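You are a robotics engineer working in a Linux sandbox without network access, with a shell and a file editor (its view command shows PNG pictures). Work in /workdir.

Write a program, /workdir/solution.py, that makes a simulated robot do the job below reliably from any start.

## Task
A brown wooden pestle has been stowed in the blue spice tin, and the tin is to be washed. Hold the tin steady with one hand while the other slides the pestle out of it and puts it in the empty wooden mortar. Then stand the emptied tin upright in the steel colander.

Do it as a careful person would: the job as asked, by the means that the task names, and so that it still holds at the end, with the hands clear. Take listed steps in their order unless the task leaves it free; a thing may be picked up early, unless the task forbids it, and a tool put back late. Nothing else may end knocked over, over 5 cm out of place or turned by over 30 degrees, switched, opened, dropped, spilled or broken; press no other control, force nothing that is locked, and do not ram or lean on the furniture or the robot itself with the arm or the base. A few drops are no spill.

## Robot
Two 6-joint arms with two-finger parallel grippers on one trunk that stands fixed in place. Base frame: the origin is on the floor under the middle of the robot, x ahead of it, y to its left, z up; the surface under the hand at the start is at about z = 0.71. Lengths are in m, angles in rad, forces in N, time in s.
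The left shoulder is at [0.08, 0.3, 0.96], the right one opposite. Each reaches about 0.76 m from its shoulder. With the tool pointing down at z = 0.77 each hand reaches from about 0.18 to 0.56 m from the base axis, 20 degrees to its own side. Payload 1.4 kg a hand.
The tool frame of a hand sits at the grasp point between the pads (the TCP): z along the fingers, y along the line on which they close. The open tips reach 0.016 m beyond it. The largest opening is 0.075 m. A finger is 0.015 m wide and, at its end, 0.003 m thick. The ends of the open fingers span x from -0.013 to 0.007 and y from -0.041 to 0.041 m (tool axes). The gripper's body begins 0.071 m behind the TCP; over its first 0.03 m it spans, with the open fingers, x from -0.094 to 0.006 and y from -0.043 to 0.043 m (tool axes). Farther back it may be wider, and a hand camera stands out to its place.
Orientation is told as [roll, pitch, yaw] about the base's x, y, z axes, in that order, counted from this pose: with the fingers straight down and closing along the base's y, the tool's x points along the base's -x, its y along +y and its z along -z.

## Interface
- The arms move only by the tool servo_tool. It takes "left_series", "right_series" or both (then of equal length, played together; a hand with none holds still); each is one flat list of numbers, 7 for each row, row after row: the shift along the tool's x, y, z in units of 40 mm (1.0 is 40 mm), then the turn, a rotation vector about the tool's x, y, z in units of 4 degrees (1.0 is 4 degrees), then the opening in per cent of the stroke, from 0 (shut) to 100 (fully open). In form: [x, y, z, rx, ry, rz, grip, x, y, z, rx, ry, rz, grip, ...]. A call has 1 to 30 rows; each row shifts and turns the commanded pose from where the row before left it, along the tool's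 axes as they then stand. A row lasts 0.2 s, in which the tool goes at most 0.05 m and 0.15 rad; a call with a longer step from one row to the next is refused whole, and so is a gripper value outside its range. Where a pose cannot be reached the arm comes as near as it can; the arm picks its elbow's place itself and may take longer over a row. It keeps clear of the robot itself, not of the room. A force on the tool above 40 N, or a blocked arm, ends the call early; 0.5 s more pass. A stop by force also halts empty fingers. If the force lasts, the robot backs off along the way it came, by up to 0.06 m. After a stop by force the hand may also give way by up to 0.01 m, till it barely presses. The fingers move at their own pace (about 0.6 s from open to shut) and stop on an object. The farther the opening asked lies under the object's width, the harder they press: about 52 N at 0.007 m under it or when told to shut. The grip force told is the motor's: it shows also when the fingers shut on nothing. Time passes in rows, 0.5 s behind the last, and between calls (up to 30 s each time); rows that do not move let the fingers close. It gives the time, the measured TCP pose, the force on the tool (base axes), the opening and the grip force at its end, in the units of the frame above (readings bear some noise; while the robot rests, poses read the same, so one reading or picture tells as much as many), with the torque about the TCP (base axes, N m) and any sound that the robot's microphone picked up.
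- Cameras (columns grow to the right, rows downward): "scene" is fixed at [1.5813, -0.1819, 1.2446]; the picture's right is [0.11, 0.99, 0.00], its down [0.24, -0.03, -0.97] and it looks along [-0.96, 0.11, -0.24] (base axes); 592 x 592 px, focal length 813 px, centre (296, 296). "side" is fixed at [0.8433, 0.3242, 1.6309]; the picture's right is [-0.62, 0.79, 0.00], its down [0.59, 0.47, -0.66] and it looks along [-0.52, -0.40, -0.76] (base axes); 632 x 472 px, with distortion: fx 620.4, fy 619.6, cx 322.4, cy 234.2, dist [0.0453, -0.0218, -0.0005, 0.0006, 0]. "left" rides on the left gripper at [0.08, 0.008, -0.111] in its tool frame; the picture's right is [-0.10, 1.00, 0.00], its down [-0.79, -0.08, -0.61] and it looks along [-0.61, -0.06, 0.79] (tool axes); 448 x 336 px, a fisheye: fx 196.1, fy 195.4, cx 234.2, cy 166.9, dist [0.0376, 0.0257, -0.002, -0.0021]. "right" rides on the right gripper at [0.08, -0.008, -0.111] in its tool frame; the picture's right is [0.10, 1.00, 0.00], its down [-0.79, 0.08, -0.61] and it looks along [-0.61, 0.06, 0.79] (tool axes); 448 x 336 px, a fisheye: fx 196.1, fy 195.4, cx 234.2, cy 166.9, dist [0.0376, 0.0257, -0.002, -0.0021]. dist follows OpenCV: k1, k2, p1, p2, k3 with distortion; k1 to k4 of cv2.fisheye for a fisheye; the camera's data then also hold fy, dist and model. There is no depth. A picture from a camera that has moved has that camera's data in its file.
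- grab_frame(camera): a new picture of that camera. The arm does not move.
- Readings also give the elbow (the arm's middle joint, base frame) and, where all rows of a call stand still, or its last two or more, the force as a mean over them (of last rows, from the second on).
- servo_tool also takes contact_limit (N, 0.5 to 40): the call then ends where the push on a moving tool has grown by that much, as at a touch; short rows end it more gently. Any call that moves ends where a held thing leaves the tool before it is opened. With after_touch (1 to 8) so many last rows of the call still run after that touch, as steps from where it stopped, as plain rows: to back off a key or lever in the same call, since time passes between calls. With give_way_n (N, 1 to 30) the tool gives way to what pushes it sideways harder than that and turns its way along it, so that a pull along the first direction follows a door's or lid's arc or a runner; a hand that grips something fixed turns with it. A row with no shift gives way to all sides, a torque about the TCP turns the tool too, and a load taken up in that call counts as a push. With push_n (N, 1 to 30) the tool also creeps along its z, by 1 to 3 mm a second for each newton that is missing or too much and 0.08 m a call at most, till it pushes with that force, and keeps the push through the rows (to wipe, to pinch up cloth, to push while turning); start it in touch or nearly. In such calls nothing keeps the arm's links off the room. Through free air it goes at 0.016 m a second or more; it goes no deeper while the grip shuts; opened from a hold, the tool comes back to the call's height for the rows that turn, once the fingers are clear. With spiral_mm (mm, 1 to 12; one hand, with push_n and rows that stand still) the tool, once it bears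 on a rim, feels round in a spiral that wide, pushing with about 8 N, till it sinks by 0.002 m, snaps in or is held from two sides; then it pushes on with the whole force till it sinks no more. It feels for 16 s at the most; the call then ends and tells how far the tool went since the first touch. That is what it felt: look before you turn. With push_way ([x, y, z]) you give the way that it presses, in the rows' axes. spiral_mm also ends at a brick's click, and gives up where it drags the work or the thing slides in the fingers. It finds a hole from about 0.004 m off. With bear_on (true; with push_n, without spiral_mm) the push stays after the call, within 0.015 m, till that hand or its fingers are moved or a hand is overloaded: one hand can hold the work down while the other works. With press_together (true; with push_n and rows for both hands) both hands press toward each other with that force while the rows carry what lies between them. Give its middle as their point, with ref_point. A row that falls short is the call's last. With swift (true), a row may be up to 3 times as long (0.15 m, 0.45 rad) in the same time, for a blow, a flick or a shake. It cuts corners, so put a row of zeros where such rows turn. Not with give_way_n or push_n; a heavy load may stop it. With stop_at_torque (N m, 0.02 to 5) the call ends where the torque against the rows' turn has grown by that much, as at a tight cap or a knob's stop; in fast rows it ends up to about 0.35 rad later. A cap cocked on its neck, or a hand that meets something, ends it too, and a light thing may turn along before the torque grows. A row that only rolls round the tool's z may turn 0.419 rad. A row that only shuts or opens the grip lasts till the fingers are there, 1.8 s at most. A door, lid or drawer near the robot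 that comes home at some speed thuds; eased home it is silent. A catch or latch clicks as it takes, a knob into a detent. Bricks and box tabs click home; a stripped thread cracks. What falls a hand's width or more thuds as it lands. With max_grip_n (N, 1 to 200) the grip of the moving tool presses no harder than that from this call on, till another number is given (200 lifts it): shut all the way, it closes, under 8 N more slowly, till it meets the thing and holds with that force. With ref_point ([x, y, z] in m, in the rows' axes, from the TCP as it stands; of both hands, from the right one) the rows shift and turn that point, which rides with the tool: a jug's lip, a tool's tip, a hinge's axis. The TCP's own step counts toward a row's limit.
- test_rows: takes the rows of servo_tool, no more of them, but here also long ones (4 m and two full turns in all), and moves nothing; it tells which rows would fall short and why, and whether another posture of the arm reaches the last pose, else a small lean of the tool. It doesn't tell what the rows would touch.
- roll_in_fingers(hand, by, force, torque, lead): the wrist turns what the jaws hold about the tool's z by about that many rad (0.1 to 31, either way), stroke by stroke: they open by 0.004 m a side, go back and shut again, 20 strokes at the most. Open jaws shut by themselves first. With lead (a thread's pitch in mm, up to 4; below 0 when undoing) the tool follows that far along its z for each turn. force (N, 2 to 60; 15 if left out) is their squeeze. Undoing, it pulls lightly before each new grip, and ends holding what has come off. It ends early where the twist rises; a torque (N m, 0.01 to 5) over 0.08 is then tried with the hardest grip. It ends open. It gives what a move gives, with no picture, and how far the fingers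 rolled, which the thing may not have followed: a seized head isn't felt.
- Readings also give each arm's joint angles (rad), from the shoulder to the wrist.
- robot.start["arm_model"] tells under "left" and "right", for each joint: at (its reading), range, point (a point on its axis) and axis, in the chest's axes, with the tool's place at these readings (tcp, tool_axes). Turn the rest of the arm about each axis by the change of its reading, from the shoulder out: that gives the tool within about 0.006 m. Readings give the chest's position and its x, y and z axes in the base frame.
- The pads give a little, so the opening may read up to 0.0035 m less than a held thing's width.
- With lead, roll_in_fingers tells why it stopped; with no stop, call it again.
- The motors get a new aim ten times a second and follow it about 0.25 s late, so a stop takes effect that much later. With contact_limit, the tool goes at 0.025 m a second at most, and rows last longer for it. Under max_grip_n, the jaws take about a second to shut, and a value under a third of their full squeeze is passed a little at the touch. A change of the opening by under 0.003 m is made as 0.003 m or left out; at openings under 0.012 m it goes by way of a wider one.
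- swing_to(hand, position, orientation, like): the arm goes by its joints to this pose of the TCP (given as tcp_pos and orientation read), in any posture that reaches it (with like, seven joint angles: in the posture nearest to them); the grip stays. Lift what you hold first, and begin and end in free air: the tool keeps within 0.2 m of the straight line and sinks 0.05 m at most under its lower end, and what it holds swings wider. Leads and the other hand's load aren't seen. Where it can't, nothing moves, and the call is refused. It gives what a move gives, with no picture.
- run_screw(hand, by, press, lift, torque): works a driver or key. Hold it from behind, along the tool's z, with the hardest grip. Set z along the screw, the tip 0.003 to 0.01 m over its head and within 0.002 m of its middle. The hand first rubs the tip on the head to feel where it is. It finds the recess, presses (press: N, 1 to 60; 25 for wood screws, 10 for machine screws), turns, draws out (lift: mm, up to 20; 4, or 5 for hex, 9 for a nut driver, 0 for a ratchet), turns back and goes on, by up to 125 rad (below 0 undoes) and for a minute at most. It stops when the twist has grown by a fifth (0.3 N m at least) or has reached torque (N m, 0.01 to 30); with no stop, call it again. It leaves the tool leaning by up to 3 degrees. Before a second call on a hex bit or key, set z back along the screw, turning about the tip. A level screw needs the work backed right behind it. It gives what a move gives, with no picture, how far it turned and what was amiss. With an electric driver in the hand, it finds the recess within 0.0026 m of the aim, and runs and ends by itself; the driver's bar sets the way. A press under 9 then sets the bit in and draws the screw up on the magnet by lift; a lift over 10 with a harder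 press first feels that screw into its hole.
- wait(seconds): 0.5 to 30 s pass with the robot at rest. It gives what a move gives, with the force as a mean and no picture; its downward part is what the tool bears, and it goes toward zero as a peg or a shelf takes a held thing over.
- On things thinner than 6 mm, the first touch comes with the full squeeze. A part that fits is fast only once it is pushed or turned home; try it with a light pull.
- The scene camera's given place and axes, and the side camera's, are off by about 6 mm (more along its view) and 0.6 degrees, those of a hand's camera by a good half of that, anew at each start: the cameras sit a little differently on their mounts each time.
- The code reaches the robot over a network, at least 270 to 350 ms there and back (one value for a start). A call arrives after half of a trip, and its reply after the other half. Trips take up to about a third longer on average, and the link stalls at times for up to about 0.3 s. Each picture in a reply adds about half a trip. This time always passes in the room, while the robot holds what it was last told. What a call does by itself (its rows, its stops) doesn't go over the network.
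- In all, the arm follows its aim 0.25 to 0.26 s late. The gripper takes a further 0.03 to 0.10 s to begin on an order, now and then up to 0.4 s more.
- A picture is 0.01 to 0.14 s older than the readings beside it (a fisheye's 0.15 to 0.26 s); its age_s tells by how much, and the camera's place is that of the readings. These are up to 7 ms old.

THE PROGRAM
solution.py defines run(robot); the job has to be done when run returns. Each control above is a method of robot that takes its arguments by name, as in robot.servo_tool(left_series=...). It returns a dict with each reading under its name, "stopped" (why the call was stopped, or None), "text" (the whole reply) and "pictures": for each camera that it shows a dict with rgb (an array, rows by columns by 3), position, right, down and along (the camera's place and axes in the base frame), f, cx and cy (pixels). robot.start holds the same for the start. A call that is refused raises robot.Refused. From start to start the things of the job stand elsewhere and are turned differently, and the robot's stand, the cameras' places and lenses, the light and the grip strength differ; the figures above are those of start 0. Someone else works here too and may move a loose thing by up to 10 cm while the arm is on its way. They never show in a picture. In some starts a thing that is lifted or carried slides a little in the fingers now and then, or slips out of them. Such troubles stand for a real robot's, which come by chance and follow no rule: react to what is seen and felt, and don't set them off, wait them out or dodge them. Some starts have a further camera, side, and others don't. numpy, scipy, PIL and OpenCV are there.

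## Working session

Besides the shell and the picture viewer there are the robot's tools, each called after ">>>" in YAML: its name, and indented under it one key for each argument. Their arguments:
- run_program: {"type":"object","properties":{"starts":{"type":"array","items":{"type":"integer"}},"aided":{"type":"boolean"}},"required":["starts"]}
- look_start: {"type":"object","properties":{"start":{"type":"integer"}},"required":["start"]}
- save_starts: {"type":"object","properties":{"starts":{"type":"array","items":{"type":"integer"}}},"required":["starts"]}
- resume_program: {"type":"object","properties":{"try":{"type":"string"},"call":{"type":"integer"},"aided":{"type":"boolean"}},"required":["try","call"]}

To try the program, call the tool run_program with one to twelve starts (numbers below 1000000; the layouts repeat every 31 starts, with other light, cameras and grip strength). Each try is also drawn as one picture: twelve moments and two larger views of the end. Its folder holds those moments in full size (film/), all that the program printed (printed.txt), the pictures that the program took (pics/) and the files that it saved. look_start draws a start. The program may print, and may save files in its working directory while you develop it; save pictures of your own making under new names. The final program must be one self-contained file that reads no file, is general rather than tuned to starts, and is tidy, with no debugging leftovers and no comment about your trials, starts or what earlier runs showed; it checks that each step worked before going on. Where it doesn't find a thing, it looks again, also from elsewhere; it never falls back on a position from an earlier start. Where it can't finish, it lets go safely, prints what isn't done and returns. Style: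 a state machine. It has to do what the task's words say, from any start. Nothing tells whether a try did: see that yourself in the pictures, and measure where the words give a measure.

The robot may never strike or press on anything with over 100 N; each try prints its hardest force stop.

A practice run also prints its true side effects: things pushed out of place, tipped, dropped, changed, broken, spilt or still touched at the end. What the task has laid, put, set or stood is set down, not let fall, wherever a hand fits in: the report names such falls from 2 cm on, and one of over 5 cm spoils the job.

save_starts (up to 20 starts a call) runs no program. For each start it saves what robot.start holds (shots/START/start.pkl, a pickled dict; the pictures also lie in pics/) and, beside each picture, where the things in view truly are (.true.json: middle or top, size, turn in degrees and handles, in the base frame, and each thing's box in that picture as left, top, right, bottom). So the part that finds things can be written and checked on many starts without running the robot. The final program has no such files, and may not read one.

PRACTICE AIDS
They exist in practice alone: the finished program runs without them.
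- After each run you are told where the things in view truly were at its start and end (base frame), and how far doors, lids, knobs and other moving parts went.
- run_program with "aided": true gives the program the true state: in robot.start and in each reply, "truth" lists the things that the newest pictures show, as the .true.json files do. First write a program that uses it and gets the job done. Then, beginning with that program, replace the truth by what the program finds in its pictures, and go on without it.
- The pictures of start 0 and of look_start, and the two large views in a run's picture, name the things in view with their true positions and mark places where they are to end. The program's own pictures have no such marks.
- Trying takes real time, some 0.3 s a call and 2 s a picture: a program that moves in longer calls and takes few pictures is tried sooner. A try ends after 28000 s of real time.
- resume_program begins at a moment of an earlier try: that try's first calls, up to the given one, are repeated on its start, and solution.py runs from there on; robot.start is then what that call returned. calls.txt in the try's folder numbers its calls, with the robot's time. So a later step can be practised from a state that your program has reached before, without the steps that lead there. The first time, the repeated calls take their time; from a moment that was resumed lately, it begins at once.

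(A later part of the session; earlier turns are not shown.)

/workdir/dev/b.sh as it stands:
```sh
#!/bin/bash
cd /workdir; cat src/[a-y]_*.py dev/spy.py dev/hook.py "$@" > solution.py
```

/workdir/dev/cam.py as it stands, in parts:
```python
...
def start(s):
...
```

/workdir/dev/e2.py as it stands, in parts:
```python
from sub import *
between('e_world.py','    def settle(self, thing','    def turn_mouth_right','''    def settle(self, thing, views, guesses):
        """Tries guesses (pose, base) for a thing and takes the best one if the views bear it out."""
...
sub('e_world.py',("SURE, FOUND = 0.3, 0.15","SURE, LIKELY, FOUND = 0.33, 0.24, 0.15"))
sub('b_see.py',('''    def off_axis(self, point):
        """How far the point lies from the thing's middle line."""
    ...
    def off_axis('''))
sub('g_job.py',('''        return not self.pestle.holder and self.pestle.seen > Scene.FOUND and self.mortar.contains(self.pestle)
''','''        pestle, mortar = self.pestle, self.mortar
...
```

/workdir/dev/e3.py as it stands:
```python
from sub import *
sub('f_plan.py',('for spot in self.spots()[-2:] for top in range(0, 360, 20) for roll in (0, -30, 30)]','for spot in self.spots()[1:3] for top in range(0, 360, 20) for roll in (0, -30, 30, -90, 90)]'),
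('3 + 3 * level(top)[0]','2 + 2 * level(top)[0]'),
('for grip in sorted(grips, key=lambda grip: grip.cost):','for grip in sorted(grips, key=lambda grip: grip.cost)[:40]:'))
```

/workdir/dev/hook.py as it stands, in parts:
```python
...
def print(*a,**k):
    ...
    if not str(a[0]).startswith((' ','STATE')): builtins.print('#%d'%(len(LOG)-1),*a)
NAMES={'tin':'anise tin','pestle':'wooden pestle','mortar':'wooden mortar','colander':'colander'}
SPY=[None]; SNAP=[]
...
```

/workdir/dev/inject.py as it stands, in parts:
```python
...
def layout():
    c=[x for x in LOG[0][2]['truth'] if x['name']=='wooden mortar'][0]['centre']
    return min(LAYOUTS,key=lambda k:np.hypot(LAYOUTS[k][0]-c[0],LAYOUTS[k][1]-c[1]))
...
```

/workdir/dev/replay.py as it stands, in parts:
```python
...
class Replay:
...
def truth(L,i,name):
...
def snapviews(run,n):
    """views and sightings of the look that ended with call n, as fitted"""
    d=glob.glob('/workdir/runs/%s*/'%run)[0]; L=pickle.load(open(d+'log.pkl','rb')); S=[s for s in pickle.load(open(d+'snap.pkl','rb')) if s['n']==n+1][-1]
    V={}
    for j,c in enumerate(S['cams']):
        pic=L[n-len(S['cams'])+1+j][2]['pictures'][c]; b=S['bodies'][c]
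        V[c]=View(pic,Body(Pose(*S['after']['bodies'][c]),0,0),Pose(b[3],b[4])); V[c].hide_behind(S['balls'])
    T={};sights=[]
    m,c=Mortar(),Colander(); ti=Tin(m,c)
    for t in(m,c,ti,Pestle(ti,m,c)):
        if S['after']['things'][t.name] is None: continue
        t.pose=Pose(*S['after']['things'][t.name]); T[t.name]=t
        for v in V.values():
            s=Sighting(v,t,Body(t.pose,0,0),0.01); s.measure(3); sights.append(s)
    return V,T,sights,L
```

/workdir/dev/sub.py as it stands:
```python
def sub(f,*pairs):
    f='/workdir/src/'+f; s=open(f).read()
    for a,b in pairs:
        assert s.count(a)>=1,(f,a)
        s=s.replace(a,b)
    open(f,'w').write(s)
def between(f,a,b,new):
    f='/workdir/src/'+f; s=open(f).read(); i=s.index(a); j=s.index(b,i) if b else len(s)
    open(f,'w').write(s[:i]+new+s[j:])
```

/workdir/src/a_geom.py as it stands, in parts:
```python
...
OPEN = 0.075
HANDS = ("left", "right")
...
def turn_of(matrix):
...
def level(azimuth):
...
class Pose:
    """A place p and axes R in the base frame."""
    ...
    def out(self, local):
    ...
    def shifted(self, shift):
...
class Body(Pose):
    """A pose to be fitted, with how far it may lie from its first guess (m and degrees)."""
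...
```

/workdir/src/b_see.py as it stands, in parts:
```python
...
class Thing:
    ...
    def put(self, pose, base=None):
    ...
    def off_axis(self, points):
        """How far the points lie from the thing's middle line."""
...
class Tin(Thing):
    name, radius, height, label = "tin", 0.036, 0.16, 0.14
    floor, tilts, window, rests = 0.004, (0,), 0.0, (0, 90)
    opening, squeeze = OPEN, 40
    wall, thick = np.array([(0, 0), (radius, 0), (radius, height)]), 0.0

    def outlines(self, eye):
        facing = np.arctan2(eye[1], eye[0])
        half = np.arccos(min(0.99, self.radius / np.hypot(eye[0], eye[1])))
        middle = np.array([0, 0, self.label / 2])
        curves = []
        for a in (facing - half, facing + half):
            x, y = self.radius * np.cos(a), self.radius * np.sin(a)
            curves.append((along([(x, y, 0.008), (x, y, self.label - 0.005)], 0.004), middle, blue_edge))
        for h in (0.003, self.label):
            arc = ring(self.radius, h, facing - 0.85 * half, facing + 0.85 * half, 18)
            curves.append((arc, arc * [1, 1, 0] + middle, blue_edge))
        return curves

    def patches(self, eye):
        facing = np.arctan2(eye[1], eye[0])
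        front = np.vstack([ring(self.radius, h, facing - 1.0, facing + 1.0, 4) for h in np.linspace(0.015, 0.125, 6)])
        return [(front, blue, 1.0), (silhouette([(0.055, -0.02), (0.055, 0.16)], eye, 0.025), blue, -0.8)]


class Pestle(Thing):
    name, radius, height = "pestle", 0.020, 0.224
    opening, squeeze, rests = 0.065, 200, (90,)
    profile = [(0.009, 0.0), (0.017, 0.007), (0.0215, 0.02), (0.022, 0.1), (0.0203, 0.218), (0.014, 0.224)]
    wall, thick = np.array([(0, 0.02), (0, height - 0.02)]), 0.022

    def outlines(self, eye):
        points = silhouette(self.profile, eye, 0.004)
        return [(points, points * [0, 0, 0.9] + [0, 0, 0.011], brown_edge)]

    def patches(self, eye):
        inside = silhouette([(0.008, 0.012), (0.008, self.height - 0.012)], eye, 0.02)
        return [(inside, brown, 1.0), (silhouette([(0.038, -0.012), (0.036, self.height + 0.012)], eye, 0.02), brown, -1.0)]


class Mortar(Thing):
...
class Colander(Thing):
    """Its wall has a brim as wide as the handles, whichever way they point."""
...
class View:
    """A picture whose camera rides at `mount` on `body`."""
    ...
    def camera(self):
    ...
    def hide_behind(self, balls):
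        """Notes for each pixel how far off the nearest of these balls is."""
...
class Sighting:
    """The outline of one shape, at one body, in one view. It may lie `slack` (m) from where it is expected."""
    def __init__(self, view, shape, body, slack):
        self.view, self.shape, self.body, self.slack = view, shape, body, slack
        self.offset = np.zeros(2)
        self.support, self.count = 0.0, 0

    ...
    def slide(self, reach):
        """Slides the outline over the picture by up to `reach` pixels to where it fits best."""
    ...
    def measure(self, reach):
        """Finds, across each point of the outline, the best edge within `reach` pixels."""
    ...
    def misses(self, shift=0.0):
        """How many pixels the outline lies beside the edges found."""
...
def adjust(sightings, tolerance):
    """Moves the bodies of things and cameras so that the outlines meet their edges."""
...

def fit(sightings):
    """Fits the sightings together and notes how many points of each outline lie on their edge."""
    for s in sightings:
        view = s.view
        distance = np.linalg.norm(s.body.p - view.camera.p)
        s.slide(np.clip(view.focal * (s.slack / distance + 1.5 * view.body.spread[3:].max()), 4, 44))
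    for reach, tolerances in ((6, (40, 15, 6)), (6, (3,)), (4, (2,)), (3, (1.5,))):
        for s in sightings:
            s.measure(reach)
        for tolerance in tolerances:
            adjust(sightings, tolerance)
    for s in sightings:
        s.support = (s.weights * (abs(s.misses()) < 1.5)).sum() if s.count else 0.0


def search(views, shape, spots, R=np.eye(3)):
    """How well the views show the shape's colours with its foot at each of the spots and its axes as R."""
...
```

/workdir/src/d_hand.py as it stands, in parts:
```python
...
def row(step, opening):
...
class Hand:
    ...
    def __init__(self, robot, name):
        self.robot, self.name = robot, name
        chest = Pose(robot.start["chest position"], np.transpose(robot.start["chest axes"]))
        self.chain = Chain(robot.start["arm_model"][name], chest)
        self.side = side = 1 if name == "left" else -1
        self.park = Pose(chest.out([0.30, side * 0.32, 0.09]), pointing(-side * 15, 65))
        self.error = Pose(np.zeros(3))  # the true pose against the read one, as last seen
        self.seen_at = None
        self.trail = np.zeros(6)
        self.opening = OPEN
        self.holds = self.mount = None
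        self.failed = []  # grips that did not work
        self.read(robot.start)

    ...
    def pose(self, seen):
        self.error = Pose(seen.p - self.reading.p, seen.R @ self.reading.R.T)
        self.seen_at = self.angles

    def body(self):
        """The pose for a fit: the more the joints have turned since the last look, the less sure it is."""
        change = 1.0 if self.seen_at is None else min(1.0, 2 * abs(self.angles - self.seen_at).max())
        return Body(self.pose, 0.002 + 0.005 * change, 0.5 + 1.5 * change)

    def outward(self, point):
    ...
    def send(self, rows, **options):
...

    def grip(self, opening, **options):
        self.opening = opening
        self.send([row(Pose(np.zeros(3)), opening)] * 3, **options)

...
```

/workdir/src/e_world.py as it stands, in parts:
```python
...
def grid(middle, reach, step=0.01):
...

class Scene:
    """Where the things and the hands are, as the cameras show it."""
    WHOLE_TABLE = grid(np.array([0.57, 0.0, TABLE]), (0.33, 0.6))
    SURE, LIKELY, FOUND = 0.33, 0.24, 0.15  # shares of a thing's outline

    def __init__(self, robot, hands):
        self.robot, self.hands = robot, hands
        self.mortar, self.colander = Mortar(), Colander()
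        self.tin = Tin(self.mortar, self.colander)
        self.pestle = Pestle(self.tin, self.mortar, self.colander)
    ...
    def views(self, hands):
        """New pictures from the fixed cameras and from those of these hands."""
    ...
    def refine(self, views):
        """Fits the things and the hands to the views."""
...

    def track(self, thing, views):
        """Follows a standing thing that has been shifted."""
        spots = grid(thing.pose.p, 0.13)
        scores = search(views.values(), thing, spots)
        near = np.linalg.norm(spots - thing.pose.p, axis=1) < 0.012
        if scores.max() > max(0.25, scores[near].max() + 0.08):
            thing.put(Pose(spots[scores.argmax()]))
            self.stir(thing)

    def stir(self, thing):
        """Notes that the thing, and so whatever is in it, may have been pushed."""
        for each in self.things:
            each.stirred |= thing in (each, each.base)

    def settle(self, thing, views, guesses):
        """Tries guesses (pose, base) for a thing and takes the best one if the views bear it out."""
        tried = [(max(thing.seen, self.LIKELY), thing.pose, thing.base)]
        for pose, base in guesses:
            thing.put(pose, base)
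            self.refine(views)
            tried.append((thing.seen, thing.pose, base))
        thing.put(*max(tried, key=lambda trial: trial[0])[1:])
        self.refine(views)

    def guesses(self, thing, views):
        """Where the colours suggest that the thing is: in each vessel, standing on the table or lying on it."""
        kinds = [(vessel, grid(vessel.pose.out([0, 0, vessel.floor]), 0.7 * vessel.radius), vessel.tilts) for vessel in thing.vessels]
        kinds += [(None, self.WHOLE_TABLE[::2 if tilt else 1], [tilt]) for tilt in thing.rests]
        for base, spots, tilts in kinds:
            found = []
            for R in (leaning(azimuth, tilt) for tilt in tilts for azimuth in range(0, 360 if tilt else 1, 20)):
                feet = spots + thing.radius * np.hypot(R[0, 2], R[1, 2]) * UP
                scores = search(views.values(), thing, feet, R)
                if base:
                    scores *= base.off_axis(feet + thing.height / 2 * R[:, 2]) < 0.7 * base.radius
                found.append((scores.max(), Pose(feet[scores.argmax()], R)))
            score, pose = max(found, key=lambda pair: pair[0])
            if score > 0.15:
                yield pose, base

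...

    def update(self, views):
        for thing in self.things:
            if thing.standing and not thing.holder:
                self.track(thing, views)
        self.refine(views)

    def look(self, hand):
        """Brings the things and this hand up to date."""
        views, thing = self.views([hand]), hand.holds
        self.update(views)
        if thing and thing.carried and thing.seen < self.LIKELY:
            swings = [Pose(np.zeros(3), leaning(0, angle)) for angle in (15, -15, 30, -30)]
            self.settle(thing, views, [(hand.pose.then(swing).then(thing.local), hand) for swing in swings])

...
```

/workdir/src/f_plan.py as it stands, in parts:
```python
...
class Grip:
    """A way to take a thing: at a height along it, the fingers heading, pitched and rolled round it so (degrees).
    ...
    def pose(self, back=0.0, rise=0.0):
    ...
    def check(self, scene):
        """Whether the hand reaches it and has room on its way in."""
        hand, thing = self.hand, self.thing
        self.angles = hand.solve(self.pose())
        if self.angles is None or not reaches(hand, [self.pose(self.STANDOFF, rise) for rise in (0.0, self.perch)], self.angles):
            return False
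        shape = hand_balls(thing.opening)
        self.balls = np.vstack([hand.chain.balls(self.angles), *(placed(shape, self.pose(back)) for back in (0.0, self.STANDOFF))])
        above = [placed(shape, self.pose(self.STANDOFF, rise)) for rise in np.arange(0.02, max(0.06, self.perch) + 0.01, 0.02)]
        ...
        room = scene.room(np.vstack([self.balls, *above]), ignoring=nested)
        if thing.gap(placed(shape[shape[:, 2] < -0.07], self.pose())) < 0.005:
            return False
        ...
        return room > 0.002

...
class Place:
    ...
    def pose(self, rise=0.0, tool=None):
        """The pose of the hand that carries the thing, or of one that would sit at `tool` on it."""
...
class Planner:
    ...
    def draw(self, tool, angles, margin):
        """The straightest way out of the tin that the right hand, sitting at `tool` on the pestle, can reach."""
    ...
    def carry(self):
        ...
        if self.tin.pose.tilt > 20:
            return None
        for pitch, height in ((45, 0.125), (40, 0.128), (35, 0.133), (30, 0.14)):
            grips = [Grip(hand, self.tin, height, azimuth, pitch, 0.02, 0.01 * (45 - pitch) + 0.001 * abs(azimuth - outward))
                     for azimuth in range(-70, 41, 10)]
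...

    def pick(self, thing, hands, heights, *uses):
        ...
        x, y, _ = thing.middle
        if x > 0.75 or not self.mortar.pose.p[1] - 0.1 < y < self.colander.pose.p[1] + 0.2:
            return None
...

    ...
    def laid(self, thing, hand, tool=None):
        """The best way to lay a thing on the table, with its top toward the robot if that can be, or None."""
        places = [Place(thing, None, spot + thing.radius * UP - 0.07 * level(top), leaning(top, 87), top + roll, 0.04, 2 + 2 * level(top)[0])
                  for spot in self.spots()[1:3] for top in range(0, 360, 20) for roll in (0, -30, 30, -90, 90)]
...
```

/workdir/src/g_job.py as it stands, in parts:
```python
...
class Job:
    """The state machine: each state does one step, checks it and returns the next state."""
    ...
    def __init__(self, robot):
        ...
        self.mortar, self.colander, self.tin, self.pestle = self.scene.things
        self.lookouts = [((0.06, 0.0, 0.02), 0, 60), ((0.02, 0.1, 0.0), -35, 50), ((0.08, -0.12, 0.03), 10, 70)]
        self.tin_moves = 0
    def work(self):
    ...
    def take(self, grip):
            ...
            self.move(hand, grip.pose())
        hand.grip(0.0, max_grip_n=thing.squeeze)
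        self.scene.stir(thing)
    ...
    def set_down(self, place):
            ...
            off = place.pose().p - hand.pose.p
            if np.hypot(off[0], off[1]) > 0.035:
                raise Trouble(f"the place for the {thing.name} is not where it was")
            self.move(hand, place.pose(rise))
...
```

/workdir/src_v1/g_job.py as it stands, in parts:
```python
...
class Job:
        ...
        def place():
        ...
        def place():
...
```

View /workdir/dev/m1.png

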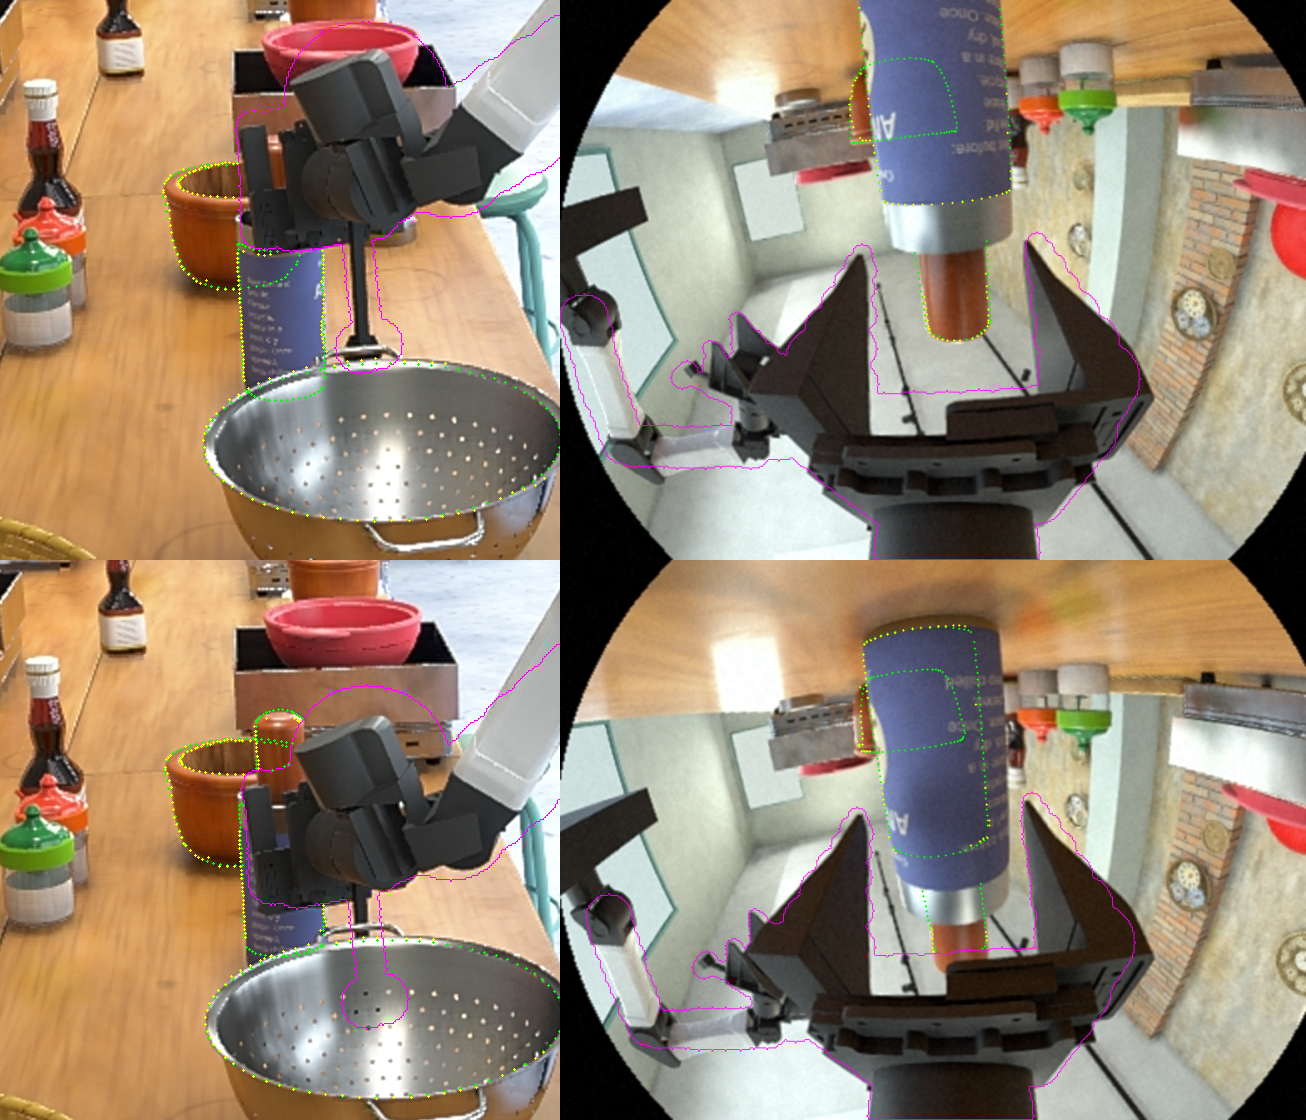

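```bash
cd /workdir/dev; cat > e4.py <<'EOF'
from sub import *
between('e_world.py','    def track(self, thing','    def stir(','')
between('e_world.py','    def settle(self, thing','    def guesses(','''    def settle(self, thing, views, guesses):
        """Tries guesses (pose, base) for a thing in turn, and takes one only where the views bear it out clearly better."""
        def attempt(pose, base):
            thing.put(pose, base)
            self.stir(thing)
            self.refine(views)
            return thing.seen

        best, to_beat = (thing.pose, thing.base), max(self.LIKELY, 1.2 * thing.seen)
        for guess in guesses:
            if attempt(*guess) > to_beat:
                best, to_beat = (thing.pose, thing.base), 1.2 * thing.seen
        attempt(*best)

''')
between('e_world.py','    def update(self, views)','    def look(self','''    def update(self, views):
        """Fits everything to the views, and follows a standing thing whose colours show that it was shifted."""
        self.refine(views)
        for thing in self.things:
            if thing.standing and not thing.holder:
                spots = grid(thing.pose.p, 0.13)
                scores = search(views.values(), thing, spots)
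                if scores.max() > max(0.2, scores[thing.off_axis(spots) < 0.012].max() + 0.05):
                    self.settle(thing, views, [(Pose(spots[scores.argmax()]), None)])

''')
sub('e_world.py',('''        self.update(views)
        for thing in self.things:
            if thing.seen < self.SURE''','''        self.refine(views)
        self.update(views)
        for thing in self.things:
            if thing.seen < self.SURE'''))
sub('d_hand.py',('''        self.seen_at = None
''','''        self.looks = []  # the joint angles and the error at each look
'''),
('''        self.seen_at = self.angles
''','''        self.looks.append((self.angles, self.error))
'''),
('''        """The pose for a fit: the more the joints have turned since the last look, the less sure it is."""
        change = 1.0 if self.seen_at is None else min(1.0, 2 * abs(self.angles - self.seen_at).max())
        return Body(self.pose, 0.002 + 0.005 * change, 0.5 + 1.5 * change)
''','''        """The pose for a fit, with the error that was seen in the most similar posture.
        The more the joints have turned since the last look, the less sure it is."""
        change = 1.0
        if self.looks:
            turned = np.array([abs(self.angles - angles).max() for angles, _ in self.looks])
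            change = min(change, 2 * turned[-1])
            self.error = self.looks[-1 if turned[-1] < turned.min() + 0.2 else turned.argmin()][1]
        return Body(self.pose, 0.002 + 0.005 * change, 0.5 + 2.0 * change)
'''))
sub('b_see.py',("opening, squeeze = OPEN, 40\n","opening = OPEN\n"),("opening, squeeze, rests = 0.065, 200, (90,)","opening, rests = 0.065, (90,)"))
sub('g_job.py',("hand.grip(0.0, max_grip_n=thing.squeeze)","hand.grip(0.0)"),
("""            if np.hypot(off[0], off[1]) > 0.035:
""","""            if np.hypot(off[0], off[1]) > 0.035 or (place.vessel and place.vessel.seen < Scene.FOUND):
"""),
("((0.08, -0.12, 0.03), 10, 70)","((0.05, -0.12, 0.0), 0, 50)"))
sub('d_hand.py',('''    def grip(self, opening, **options):
        self.opening = opening
        self.send([row(Pose(np.zeros(3)), opening)] * 3, **options)''','''    def grip(self, opening):
        self.opening = opening
        self.send([row(Pose(np.zeros(3)), opening)] * 3)'''))
sub('f_plan.py',("2 + 2 * level(top)[0]","3 + 3 * level(top)[0]"),
("if x > 0.75 or not self","if not 0.35 < x < 0.75 or not self"),
("""((45, 0.125), (40, 0.128), (35, 0.133), (30, 0.14)):
            grips = [Grip(hand, self.tin, height, azimuth, pitch, 0.02, 0.01 * (45 - pitch) + 0.001 * abs(azimuth - outward))""",
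"""((55, 0.105), (50, 0.112), (45, 0.12), (40, 0.128), (35, 0.133), (30, 0.14)):
            grips = [Grip(hand, self.tin, height, azimuth, pitch, 0.02, 20 * (height - 0.105) + 0.001 * abs(azimuth - outward))"""))
EOF
python e4.py; grep -n "sq\|max_grip" ../src/*.py | grep -v sqrt
(python plan1.py $(seq 0 15) > c1.txt & python plan1.py $(seq 16 30) > c2.txt; wait); cat c1.txt c2.txt | sed -E 's/hold.*carry/carry/'
```

```text
0 [] [0.65, 0.66, 0.45, 0.74] carry (0, 45, '0.50') t 2.2 4.8 0.9
1 [] [0.67, 0.58, 0.62, 0.74] carry (-10, 40, '0.89') t 2.2 2.9 0.8
2 [] [0.66, 0.77, 0.66, 0.58] carry (-30, 45, '0.44') t 2.3 6.6 0.5
3 [] [0.66, 0.79, 0.52, 0.77] carry (-20, 35, '1.05') t 2.0 3.6 0.8
4 [] [0.8, 0.74, 0.53, 0.8] carry (-10, 45, '0.47') t 2.2 5.3 0.7
5 [] [0.56, 0.61, 0.51, 0.81] carry (-10, 45, '0.51') t 2.1 4.5 0.8
6 [] [0.76, 0.76, 0.63, 0.65] carry (-40, 45, '0.45') t 2.0 6.1 0.4
7 [] [0.72, 0.58, 0.58, 0.8] carry (-30, 45, '0.48') t 2.2 6.4 0.7
8 [] [0.68, 0.72, 0.6, 0.59] carry (-20, 30, '1.95') t 2.2 2.9 0.5
9 [] [0.62, 0.65, 0.59, 0.82] carry (-20, 35, '1.09') t 2.1 2.6 0.7
10 [] [0.6, 0.71, 0.47, 0.6] carry (-20, 45, '0.52') t 1.9 5.2 0.4
11 [] [0.74, 0.75, 0.52, 0.73] carry (-70, 45, '0.53') t 1.9 3.4 0.8
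12 [] [0.72, 0.69, 0.47, 0.81] carry (-30, 45, '0.42') t 2.1 6.9 0.8
13 [] [0.62, 0.61, 0.44, 0.73] carry (-10, 45, '0.45') t 2.2 5.1 0.7
14 [] [0.61, 0.59, 0.52, 0.69] carry (-20, 45, '0.51') t 2.2 5.8 0.8
15 [] [0.66, 0.59, 0.54, 0.67] carry (-70, 45, '0.60') t 2.0 5.3 0.4
16 [] [0.78, 0.8, 0.58, 0.81] hold -25 0.115 4.41 no pull
17 [] [0.73, 0.61, 0.33, 0.79] carry (-10, 45, '0.46') t 2.2 6.8 0.8
18 [] [0.67, 0.65, 0.5, 0.7] carry (-30, 45, '0.45') t 2.2 7.7 0.7
19 [] [0.56, 0.61, 0.36, 0.61] carry (-20, 45, '0.53') t 2.0 5.7 0.9
20 [] [0.78, 0.56, 0.59, 0.7] carry (-30, 45, '0.42') t 2.0 6.2 0.8
21 [] [0.59, 0.67, 0.59, 0.71] carry None t 2.2 3.2 0.8
22 [] [0.71, 0.53, 0.57, 0.77] carry (-30, 30, '1.43') t 2.0 4.6 0.8
23 [] [0.81, 0.58, 0.51, 0.78] carry (-20, 45, '0.52') t 2.1 4.5 0.7
24 [] [0.72, 0.66, 0.63, 0.68] carry (-30, 45, '0.43') t 2.1 6.2 0.8
25 [] [0.73, 0.64, 0.56, 0.73] carry (-30, 45, '0.42') t 1.8 8.4 0.7
26 [] [0.68, 0.63, 0.59, 0.77] carry (-20, 45, '0.51') t 2.2 5.2 0.8
27 [] [0.7, 0.82, 0.64, 0.72] carry (-30, 45, '0.44') t 2.2 5.8 0.7
28 [] [0.53, 0.62, 0.6, 0.8] carry (-20, 40, '0.75') t 2.2 4.9 0.5
29 [] [0.57, 0.62, 0.52, 0.77] carry (-30, 45, '0.62') t 2.0 5.3 0.7
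30 [] [0.56, 0.57, 0.52, 0.73] carry (-30, 45, '0.43') t 1.9 6.5 0.9
```

```bash
cd /workdir/dev; cat > e4.py <<'EOF'
from sub import *
sub('f_plan.py',("self.pose())) < 0.005:","self.pose())) < -0.003:"),
("((55, 0.105), (50, 0.112), (45, 0.12),","((55, 0.108), (50, 0.112), (45, 0.12),"))
EOF
python e4.py
(python plan1.py $(seq 0 15) > c1.txt & python plan1.py $(seq 16 30) > c2.txt; wait); cat c1.txt c2.txt | sed -E 's/\[\] \[.*carry//; s/ t .*//' | tr '\n' ';'
cat > rp.py <<'EOF'
# replay logged runs through the current source; print the looks where an estimate is far from the truth
from replay import *
N={'tin':'anise tin','pestle':'wooden pestle','mortar':'wooden mortar','colander':'colander'}
def report(self,kind):
    R=self.robot; out=[]; bad=False
    for t in self.things:
        x=truth(R.L,R.i,N[t.name])
        if not x: continue
        e=np.round(1000*(t.middle-x['centre'])).astype(int); out.append('%s %.2f %s'%(t.name[:3],t.seen,e.tolist())); bad|=abs(e).max()>18 or t.seen<0.2
    if bad: print('  #%d'%R.i,kind,' | '.join(out),flush=True)
_l,_s=Scene.look,Scene.survey
def look(self,h): _l(self,h); report(self,'look')
def survey(self): m=_s(self); report(self,'survey'); return m
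Scene.look,Scene.survey=look,survey
for s in sys.argv[1:]:
    R=Replay(s); print(s)
    if not any(k.get('camera')=='side' for n,k,r in R.L): R.start=dict(R.start,pictures={k:v for k,v in R.start['pictures'].items() if k!='side'})
    try: Job(R).work()
    except End: print('  end at',R.i,'of',len(R.L))
EOF
(python rp.py 015_start18 015_start7 015_start17 > c1.txt & python rp.py 015_start28 014_start0 015_start29 > c2.txt; wait); cat c1.txt c2.txt
```

```text
0  (-10, 55, '0.19');1  (-10, 40, '0.89');2  (-30, 50, '0.29');3  (-20, 35, '1.05');4  (-10, 55, '0.16');5  (-10, 45, '0.51');6  (-40, 55, '0.23');7  (-30, 45, '0.48');8  (-20, 30, '1.95');9  (-20, 35, '1.09');10  (-20, 55, '0.22');11  (-60, 55, '0.20');12  (-30, 50, '0.25');13  (-20, 55, '0.20');14  (-20, 55, '0.20');15  (-70, 55, '0.22');16 [] [0.78, 0.8, 0.58, 0.81] hold -25 0.115 4.41 no pull;17  (-10, 55, '0.13');18  (-30, 45, '0.45');19  (-20, 55, '0.22');20  (-30, 55, '0.19');21  None;22  (-30, 30, '1.43');23  (-20, 50, '0.36');24  (-30, 50, '0.26');25  (-30, 55, '0.10');26  (-20, 45, '0.51');27  (-30, 50, '0.33');28  (-20, 40, '0.75');29  (-30, 45, '0.62');30  (-30, 55, '0.17');015_start18
  #14 look mor 0.39 [1, -6, 0] | col 0.37 [2, -5, -2] | tin 0.36 [-1, -27, 0] | pes 0.33 [-3, -3, -1]
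hold_tin: the tin is not where it was
replay differs at 16 grab_frame servo_tool
  end at 16 of 125
015_start7
  #55 look mor 0.52 [4, 5, 0] | col 0.50 [0, 0, -2] | tin 0.55 [-1, 2, 0] | pes 0.10 [0, 5, -6]
grip_pestle: the right hand was stopped: it did not get there
replay differs at 57 grab_frame servo_tool
  end at 57 of 184
015_start17
place_pestle: the right hand was stopped: it did not get there
replay differs at 53 servo_tool grab_frame
  end at 53 of 113
015_start28
  #11 look mor 0.36 [-9, -7, 1] | col 0.14 [-5, -6, -2] | tin 0.38 [-8, -6, 0] | pes 0.52 [-9, 5, -5]
  #14 look mor 0.39 [-8, -6, 1] | col 0.20 [-14, -10, -2] | tin 0.49 [-8, -4, 0] | pes 0.58 [-9, 3, -4]
  #17 look mor 0.36 [-8, -6, 1] | col 0.17 [-15, -10, -2] | tin 0.49 [-8, -3, 0] | pes 0.56 [-9, 3, -4]
  #20 look mor 0.41 [-9, -6, 1] | col 0.09 [-7, 2, -2] | tin 0.51 [-8, -5, 0] | pes 0.62 [-9, 3, -5]
  #23 look mor 0.42 [-9, -6, 1] | col 0.09 [-6, 3, -2] | tin 0.54 [-7, -5, 0] | pes 0.57 [-9, 4, -5]
grip_pestle: the right hand was stopped: it did not get there
replay differs at 26 grab_frame servo_tool
  end at 26 of 110
014_start0
take_tin: the left hand was stopped: it did not get there
replay differs at 87 grab_frame servo_tool
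  end at 87 of 178
015_start29
Done: the pestle is in the mortar and the tin stands in the colander.
```

```bash
cd /workdir/dev; cat > rp2.py <<'EOF'
from replay import *
N={'tin':'anise tin','pestle':'wooden pestle','mortar':'wooden mortar','colander':'colander'}
run,n,name=sys.argv[1],int(sys.argv[2]),sys.argv[3]; ims=[]
_fit=fit
def fit(S):
    global LAST
    _fit(S); LAST=S
_r=Scene.refine
def refine(self,views):
    R=self.robot; t=getattr(self,name); before=t.middle; _r(self,views)
    if R.i==n:
        c=truth(R.L,R.i,N[name])['centre']
        print(np.round(1000*(before-c)),np.round(1000*(t.middle-c)),round(t.seen,2),[(round(s.support),s.count) for s in LAST if s.shape is t],[(np.round(1000*h.error.p),np.round(np.degrees(turn_of(h.error.R)),1)) for h in self.hands if h.name in views])
        ims.append(np.hstack([cv2.resize(draw(v,LAST,2),None,fx=k,fy=k,interpolation=cv2.INTER_AREA) for v in views.values() for k in [250/v.rgb.shape[0]]]))
Scene.refine=refine
R=Replay(run); R.stop=n
if not any(k.get('camera')=='side' for n_,k,r in R.L): R.start=dict(R.start,pictures={k:v for k,v in R.start['pictures'].items() if k!='side'})
try: Job(R).work()
except End: pass
cv2.imwrite('m1.png',np.vstack(ims[:2]))
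EOF
python rp2.py 015_start18 14 tin
```

```text
Traceback (most recent call last):
  File "/workdir/dev/rp2.py", line 18, in <module>
    try: Job(R).work()
         ~~~~~~~~~~~^^
  File "/workdir/src/g_job.py", line 28, in work
    state = state()
  File "/workdir/src/g_job.py", line 173, in hold_tin
    self.take(hold)
    ~~~~~~~~~^^^^^^
  File "/workdir/src/g_job.py", line 68, in take
    self.scene.look(hand)
    ~~~~~~~~~~~~~~~^^^^^^
  File "/workdir/src/e_world.py", line 125, in look
    self.update(views)
    ~~~~~~~~~~~^^^^^^^
  File "/workdir/src/e_world.py", line 114, in update
    self.refine(views)
    ~~~~~~~~~~~^^^^^^^
  File "/workdir/dev/rp2.py", line 13, in refine
    print(np.round(1000*(before-c)),np.round(1000*(t.middle-c)),round(t.seen,2),[(round(s.support),s.count) for s in LAST if s.shape is t],[(np.round(1000*h.error.p),np.round(np.degrees(turn_of(h.error.R)),1)) for h in self.hands if h.name in views])
                                                                                                                     ^^^^
NameError: name 'LAST' is not defined
```

View /workdir/dev/m1.png

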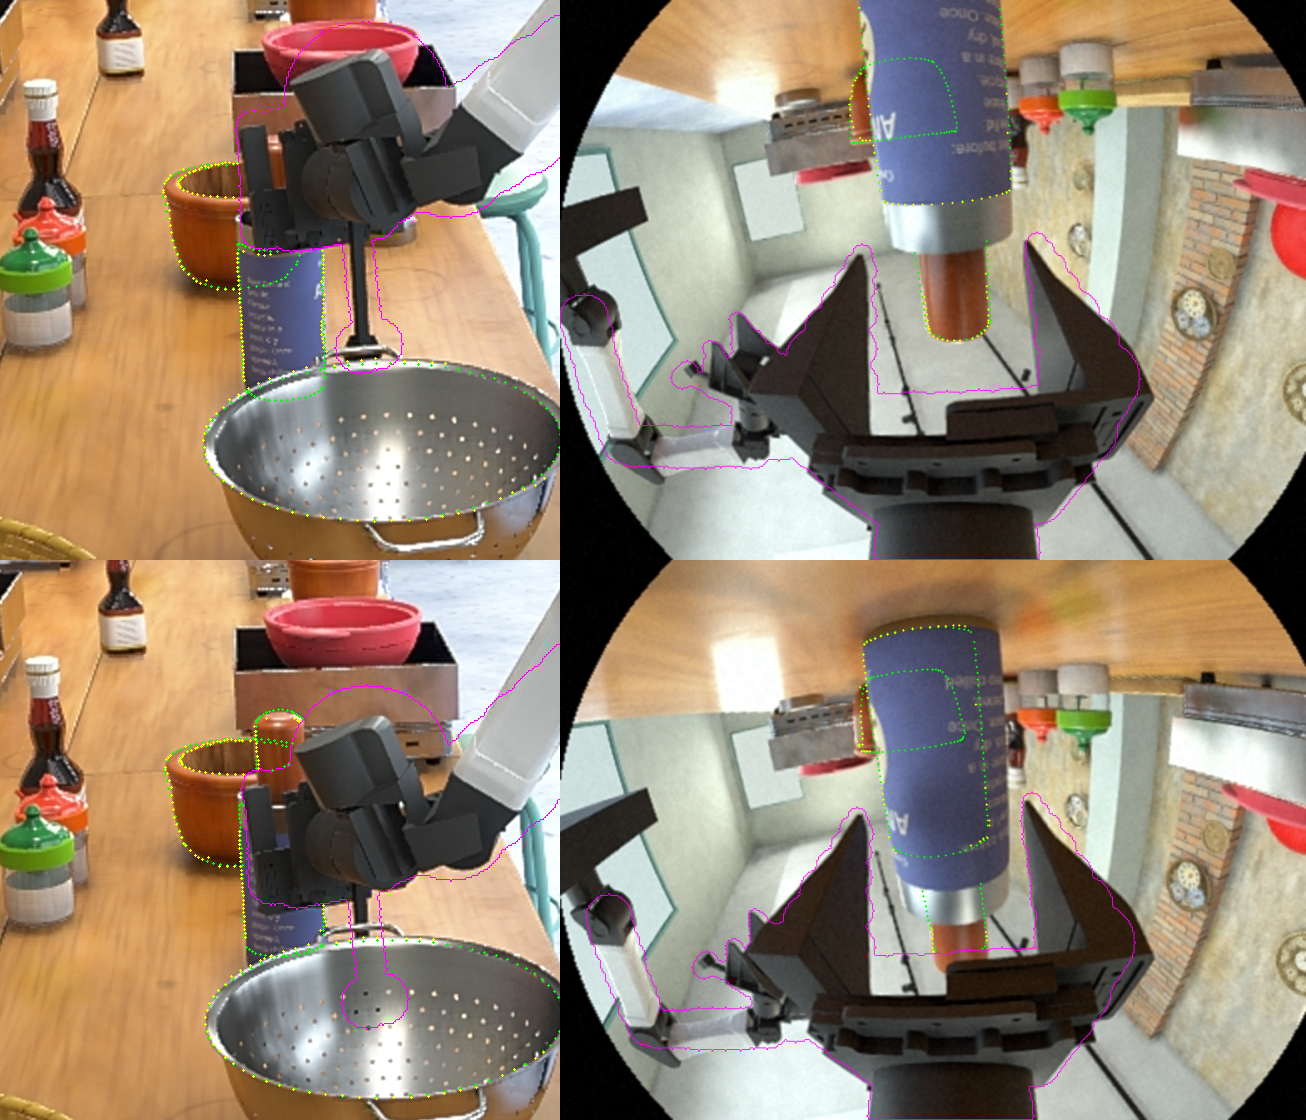

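```bash
cd /workdir/dev; cat > e4.py <<'EOF'
from sub import *
between('e_world.py','    def settle(self, thing','    def guesses(','''    def settle(self, thing, views, guesses):
        """Tries guesses (pose, base) for a thing in turn, and takes one only where the views bear it out clearly better."""
        parts = [*self.things, *self.hands, *(view.body for view in views.values())]
        first = best = snapshot(parts)
        to_beat = max(self.LIKELY, 1.2 * thing.seen)
        for pose, base in guesses:
            thing.put(pose, base)
            self.stir(thing)
            self.refine(views)
            if thing.seen > to_beat:
                best, to_beat = snapshot(parts), 1.2 * thing.seen
            restore(first)
        restore(best)

''')
sub('e_world.py',('''class Scene:
''','''def snapshot(objects):
    return [(each, dict(vars(each))) for each in objects]


def restore(saved):
    for each, fields in saved:
        vars(each).update(fields)


class Scene:
'''))
sub('d_hand.py',("self.looks.append((self.angles, self.error))","self.looks = [*self.looks, (self.angles, self.error)]"))
EOF
python e4.py; sed -i 's/^def fit(S):/def fit_(S):/; s/^_r=Scene.refine/import lib; lib.fit=fit_\n_r=Scene.refine/' rp2.py;  python rp2.py 015_start18 14 tin
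(python rp.py 015_start18 015_start7  > c1.txt & python rp.py 015_start28 014_start0  > c2.txt; wait); cat c1.txt c2.txt
```

```text
[-1. -6. -0.] [-1. -7. -0.] 0.35 [(34, 64), (31, 100)] [(array([-12.,  -7.,   4.]), array([-1.2,  0.8,  2.7]))]
[ -1. -47.  -0.] [ -1. -50.  -0.] 0.34 [(32, 59), (29, 100)] [(array([-13.,  -9.,  13.]), array([-1.2,  0.8,  0.9]))]
015_start18
hold_tin: the left hand was stopped: it did not get there
hold_tin: the left hand was stopped: it did not get there
replay differs at 21 grab_frame servo_tool
  end at 21 of 125
015_start7
  #55 look mor 0.52 [4, 5, 0] | col 0.50 [0, 0, -2] | tin 0.55 [-1, 2, 0] | pes 0.10 [0, 5, -6]
grip_pestle: the right hand was stopped: it did not get there
replay differs at 57 grab_frame servo_tool
  end at 57 of 184
015_start28
  #11 look mor 0.36 [-9, -6, 1] | col 0.13 [-6, -5, -2] | tin 0.39 [-8, -5, 0] | pes 0.51 [-9, 5, -5]
  #14 look mor 0.39 [-9, -6, 1] | col 0.17 [-6, -5, -2] | tin 0.50 [-8, -3, 0] | pes 0.52 [-9, 4, -5]
  #17 look mor 0.36 [-8, -6, 1] | col 0.12 [-7, -5, -2] | tin 0.49 [-8, -3, 0] | pes 0.56 [-9, 5, -5]
  #20 look mor 0.41 [-9, -6, 1] | col 0.07 [-9, -3, -2] | tin 0.51 [-8, -4, 0] | pes 0.65 [-9, 4, -5]
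  #23 look mor 0.41 [-9, -6, 1] | col 0.09 [-9, -2, -2] | tin 0.53 [-7, -5, 0] | pes 0.63 [-9, 5, -5]
grip_pestle: the right hand was stopped: it did not get there
replay differs at 26 grab_frame servo_tool
  end at 26 of 110
014_start0
take_tin: the left hand was stopped: it did not get there
replay differs at 87 grab_frame servo_tool
  end at 87 of 178
```

View /workdir/dev/m1.png

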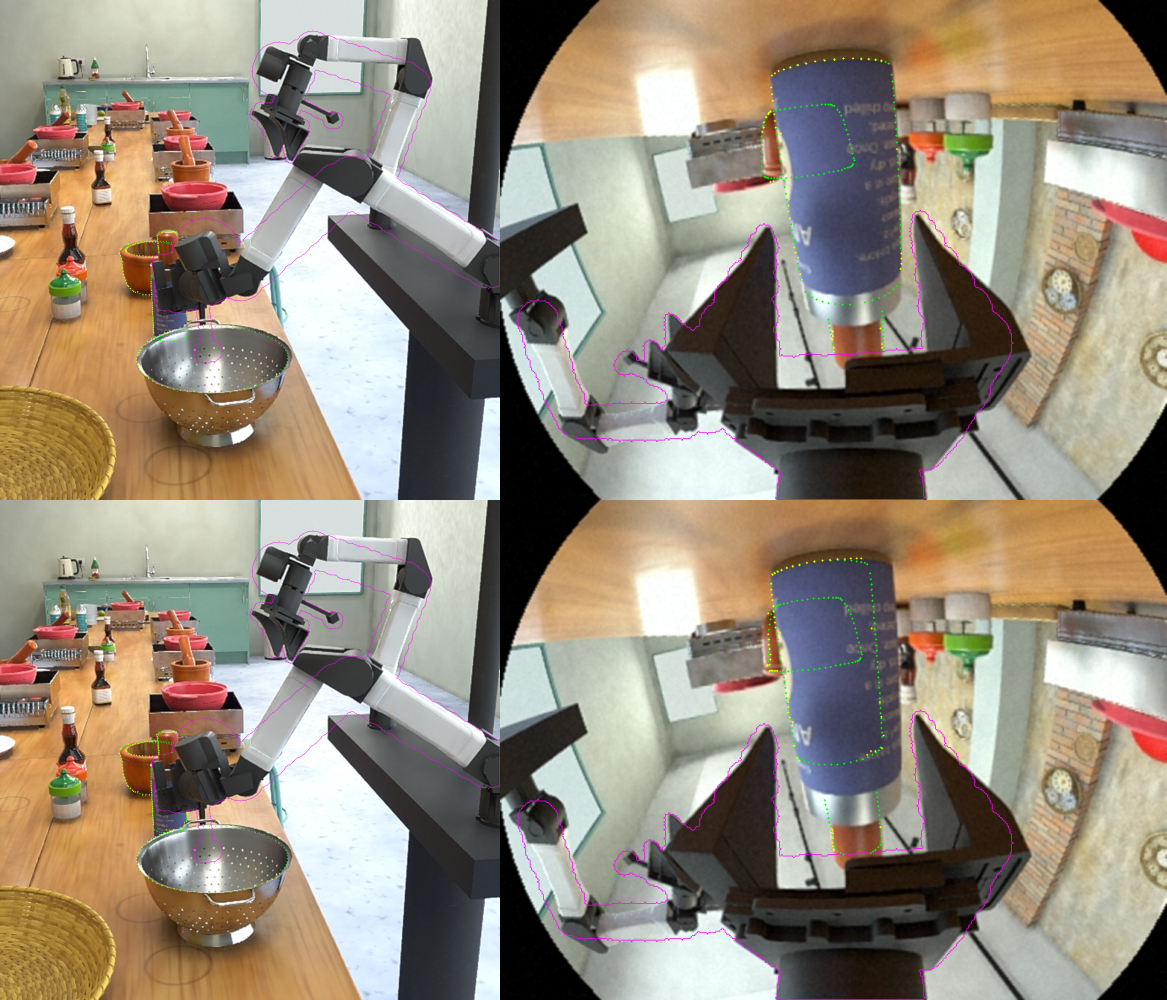

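```bash
cd /workdir/dev; cat > refit.py <<'EOF'
from replay import *
import lib
N={'tin':'anise tin','pestle':'wooden pestle','mortar':'wooden mortar','colander':'colander'}
def fitv(sightings,variant):
    near=[]
    for s in sightings:
        view=s.view; distance=np.linalg.norm(s.body.out([0,0,0.08])-view.camera.p)
        s.slide(np.clip(view.focal*(s.slack/np.linalg.norm(s.body.p-view.camera.p)+1.5*view.body.spread[3:].max()),4,44))
        near.append(view.focal/distance)
    P={0:((0,6,(40,15,6)),(0,6,(3,)),(0,4,(2,)),(0,3,(1.5,))),
       1:((.008,6,(40,15,6)),(.006,6,(3,)),(0,4,(2,)),(0,3,(1.5,))),
       2:((0,6,(40,15,6)),(.008,6,(6,3,)),(0,4,(2,)),(0,3,(1.5,))),
       3:((.008,6,(40,15,6)),(.008,6,(6,3)),(0,6,(3,)),(0,4,(2,)),(0,3,(1.5,)))}[variant]
    for m,reach,tol in P:
        for s,k in zip(sightings,near): s.measure(int(np.clip(m*k,reach,14)))
        for t in tol: adjust(sightings,t)
    for s in sightings: s.support=(s.weights*(abs(s.misses())<1.5)).sum() if s.count else 0.0
res=[]
for run in sys.argv[2:]:
    d='/workdir/runs/%s/'%run; L=pickle.load(open(d+'log.pkl','rb')); seen=set()
    for S in pickle.load(open(d+'snap.pkl','rb')):
        if S['n'] in seen or len(set(S['cams'])&set(HANDS))!=1: continue
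        seen.add(S['n']); n=S['n']-1; out=[]; V0={}
        for j,c in enumerate(S['cams']):
            b=S['bodies'][c]; V0[c]=View(L[n-len(S['cams'])+1+j][2]['pictures'][c],Body(Pose(b[0],b[1]),0,0),Pose(b[3],b[4])); V0[c].hide_behind(S['balls'])
        for variant in range(4):
            for c,v in V0.items():
                b=S['bodies'][c]; v.body=Body(Pose(b[0],b[1]),b[2][:3],np.degrees(b[2][3:]))
            m,c=Mortar(),Colander(); ti=Tin(m,c); T=(m,c,ti,Pestle(ti,m,c)); SS={}
            for t in T:
                (p,R),st,base=S['things'][t.name]; t.pose=Pose(p,R); t.stirred=st; car=base in HANDS
                body=Body(t.pose,0.008,4.0) if car else t.body() if not base else (Body(t.pose,(0.006,0.006,0.002),4.0) if st else Body(t.pose,0.001,0.3))
                SS[t]=[Sighting(v,t,body,0.025 if car else 0.015) for v in V0.values()]
            fitv(sum(SS.values(),[]),variant)
            out.append([sum(s.support for s in SS[t])/(sum(s.count for s in SS[t])+20) for t in T])
        res.append((run,n,out))
pickle.dump(res,open(sys.argv[1],'wb'))
EOF
time (python refit.py r1.pkl 015_start18 015_start28 015_start17 013_start5 013_start23 > c1.txt 2>&1 & python refit.py r2.pkl 015_start29 015_start25 013_start28 013_start30 > c2.txt 2>&1; wait); cat c1.txt c2.txt
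cat > refit2.py <<'EOF'
import pickle,numpy as np
r=pickle.load(open('r1.pkl','rb'))+pickle.load(open('r2.pkl','rb')); A=np.array([x[2] for x in r]); print(A.shape); print(A.mean(0).round(3))
best=A.max(1,keepdims=True); print(((best-A)>0.07).sum(0))
for x in r:
    a=np.array(x[2]); 
    if (a.max(0)-a.min(0)).max()>0.1: k=(a.max(0)-a.min(0)).argmax(); print(x[0],x[1],k,a[:,k].round(2))
EOF
python refit2.py
```

```text
(268, 4, 4)
[[0.506 0.404 0.546 0.57 ]
 [0.506 0.403 0.547 0.57 ]
 [0.508 0.403 0.547 0.57 ]
 [0.509 0.403 0.546 0.571]]
[[3 0 1 1]
 [3 1 0 1]
 [0 0 0 2]
 [0 0 0 1]]
015_start28 11 2 [0.37 0.47 0.5  0.49]
015_start28 14 0 [0.35 0.36 0.45 0.45]
015_start28 51 3 [0.37 0.36 0.37 0.61]
real	1m16.966s
user	2m26.981s
sys	0m0.592s
```

```bash
cd /workdir/dev; cat > e4.py <<'EOF'
from sub import *
between('b_see.py','def fit(sightings):','    for s in sightings:\n        s.support','''def fit(sightings):
    """Fits the sightings together and notes how many points of each outline lie on their edge."""
    for s in sightings:
        s.slide(np.clip(s.slack * s.scale + 1.5 * s.view.focal * s.view.body.spread[3:].max(), 4, 44))
    for way, reach, tolerances in ((0.008, 6, (40, 15, 6)), (0.008, 6, (6, 3)), (0, 6, (3,)), (0, 4, (2,)), (0, 3, (1.5,))):
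        for s in sightings:
            s.measure(int(np.clip(way * s.scale, reach, 14)))
        for tolerance in tolerances:
            adjust(sightings, tolerance)
''')
sub('b_see.py',('''        self.offset = np.zeros(2)
        self.support, self.count''','''        self.scale = view.focal / np.linalg.norm(body.p - view.camera.p)  # pixels to the metre
        self.offset = np.zeros(2)
        self.support, self.count'''))
EOF
python e4.py; python rp2.py 015_start18 14 tin;  python rp2.py 015_start7 88 pestle
```

```text
[-1. -6. -0.] [ -1. -10.  -0.] 0.43 [(34, 64), (46, 100)] [(array([-11.,  -1.,   7.]), array([-0.7,  0.8,  1.3]))]
[ -1. -50.  -0.] [ -1. -52.  -0.] 0.34 [(32, 59), (30, 100)] [(array([-13., -10.,  13.]), array([-1.2,  0.7,  0.9]))]
grip_pestle: the right hand was stopped: it did not get there
replay differs at 57 grab_frame servo_toolTraceback (most recent call last):
  File "/workdir/dev/rp2.py", line 21, in <module>
    cv2.imwrite('m1.png',np.vstack(ims[:2]))
                         ~~~~~~~~~^^^^^^^^^
    return _nx.concatenate(arrs, 0, dtype=dtype, casting=casting)
           ~~~~~~~~~~~~~~~^^^^^^^^^^^^^^^^^^^^^^^^^^^^^^^^^^^^^^^
ValueError: need at least one array to concatenate
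```

```bash
cd /workdir; bash dev/b.sh
```

```text
(no output)
```

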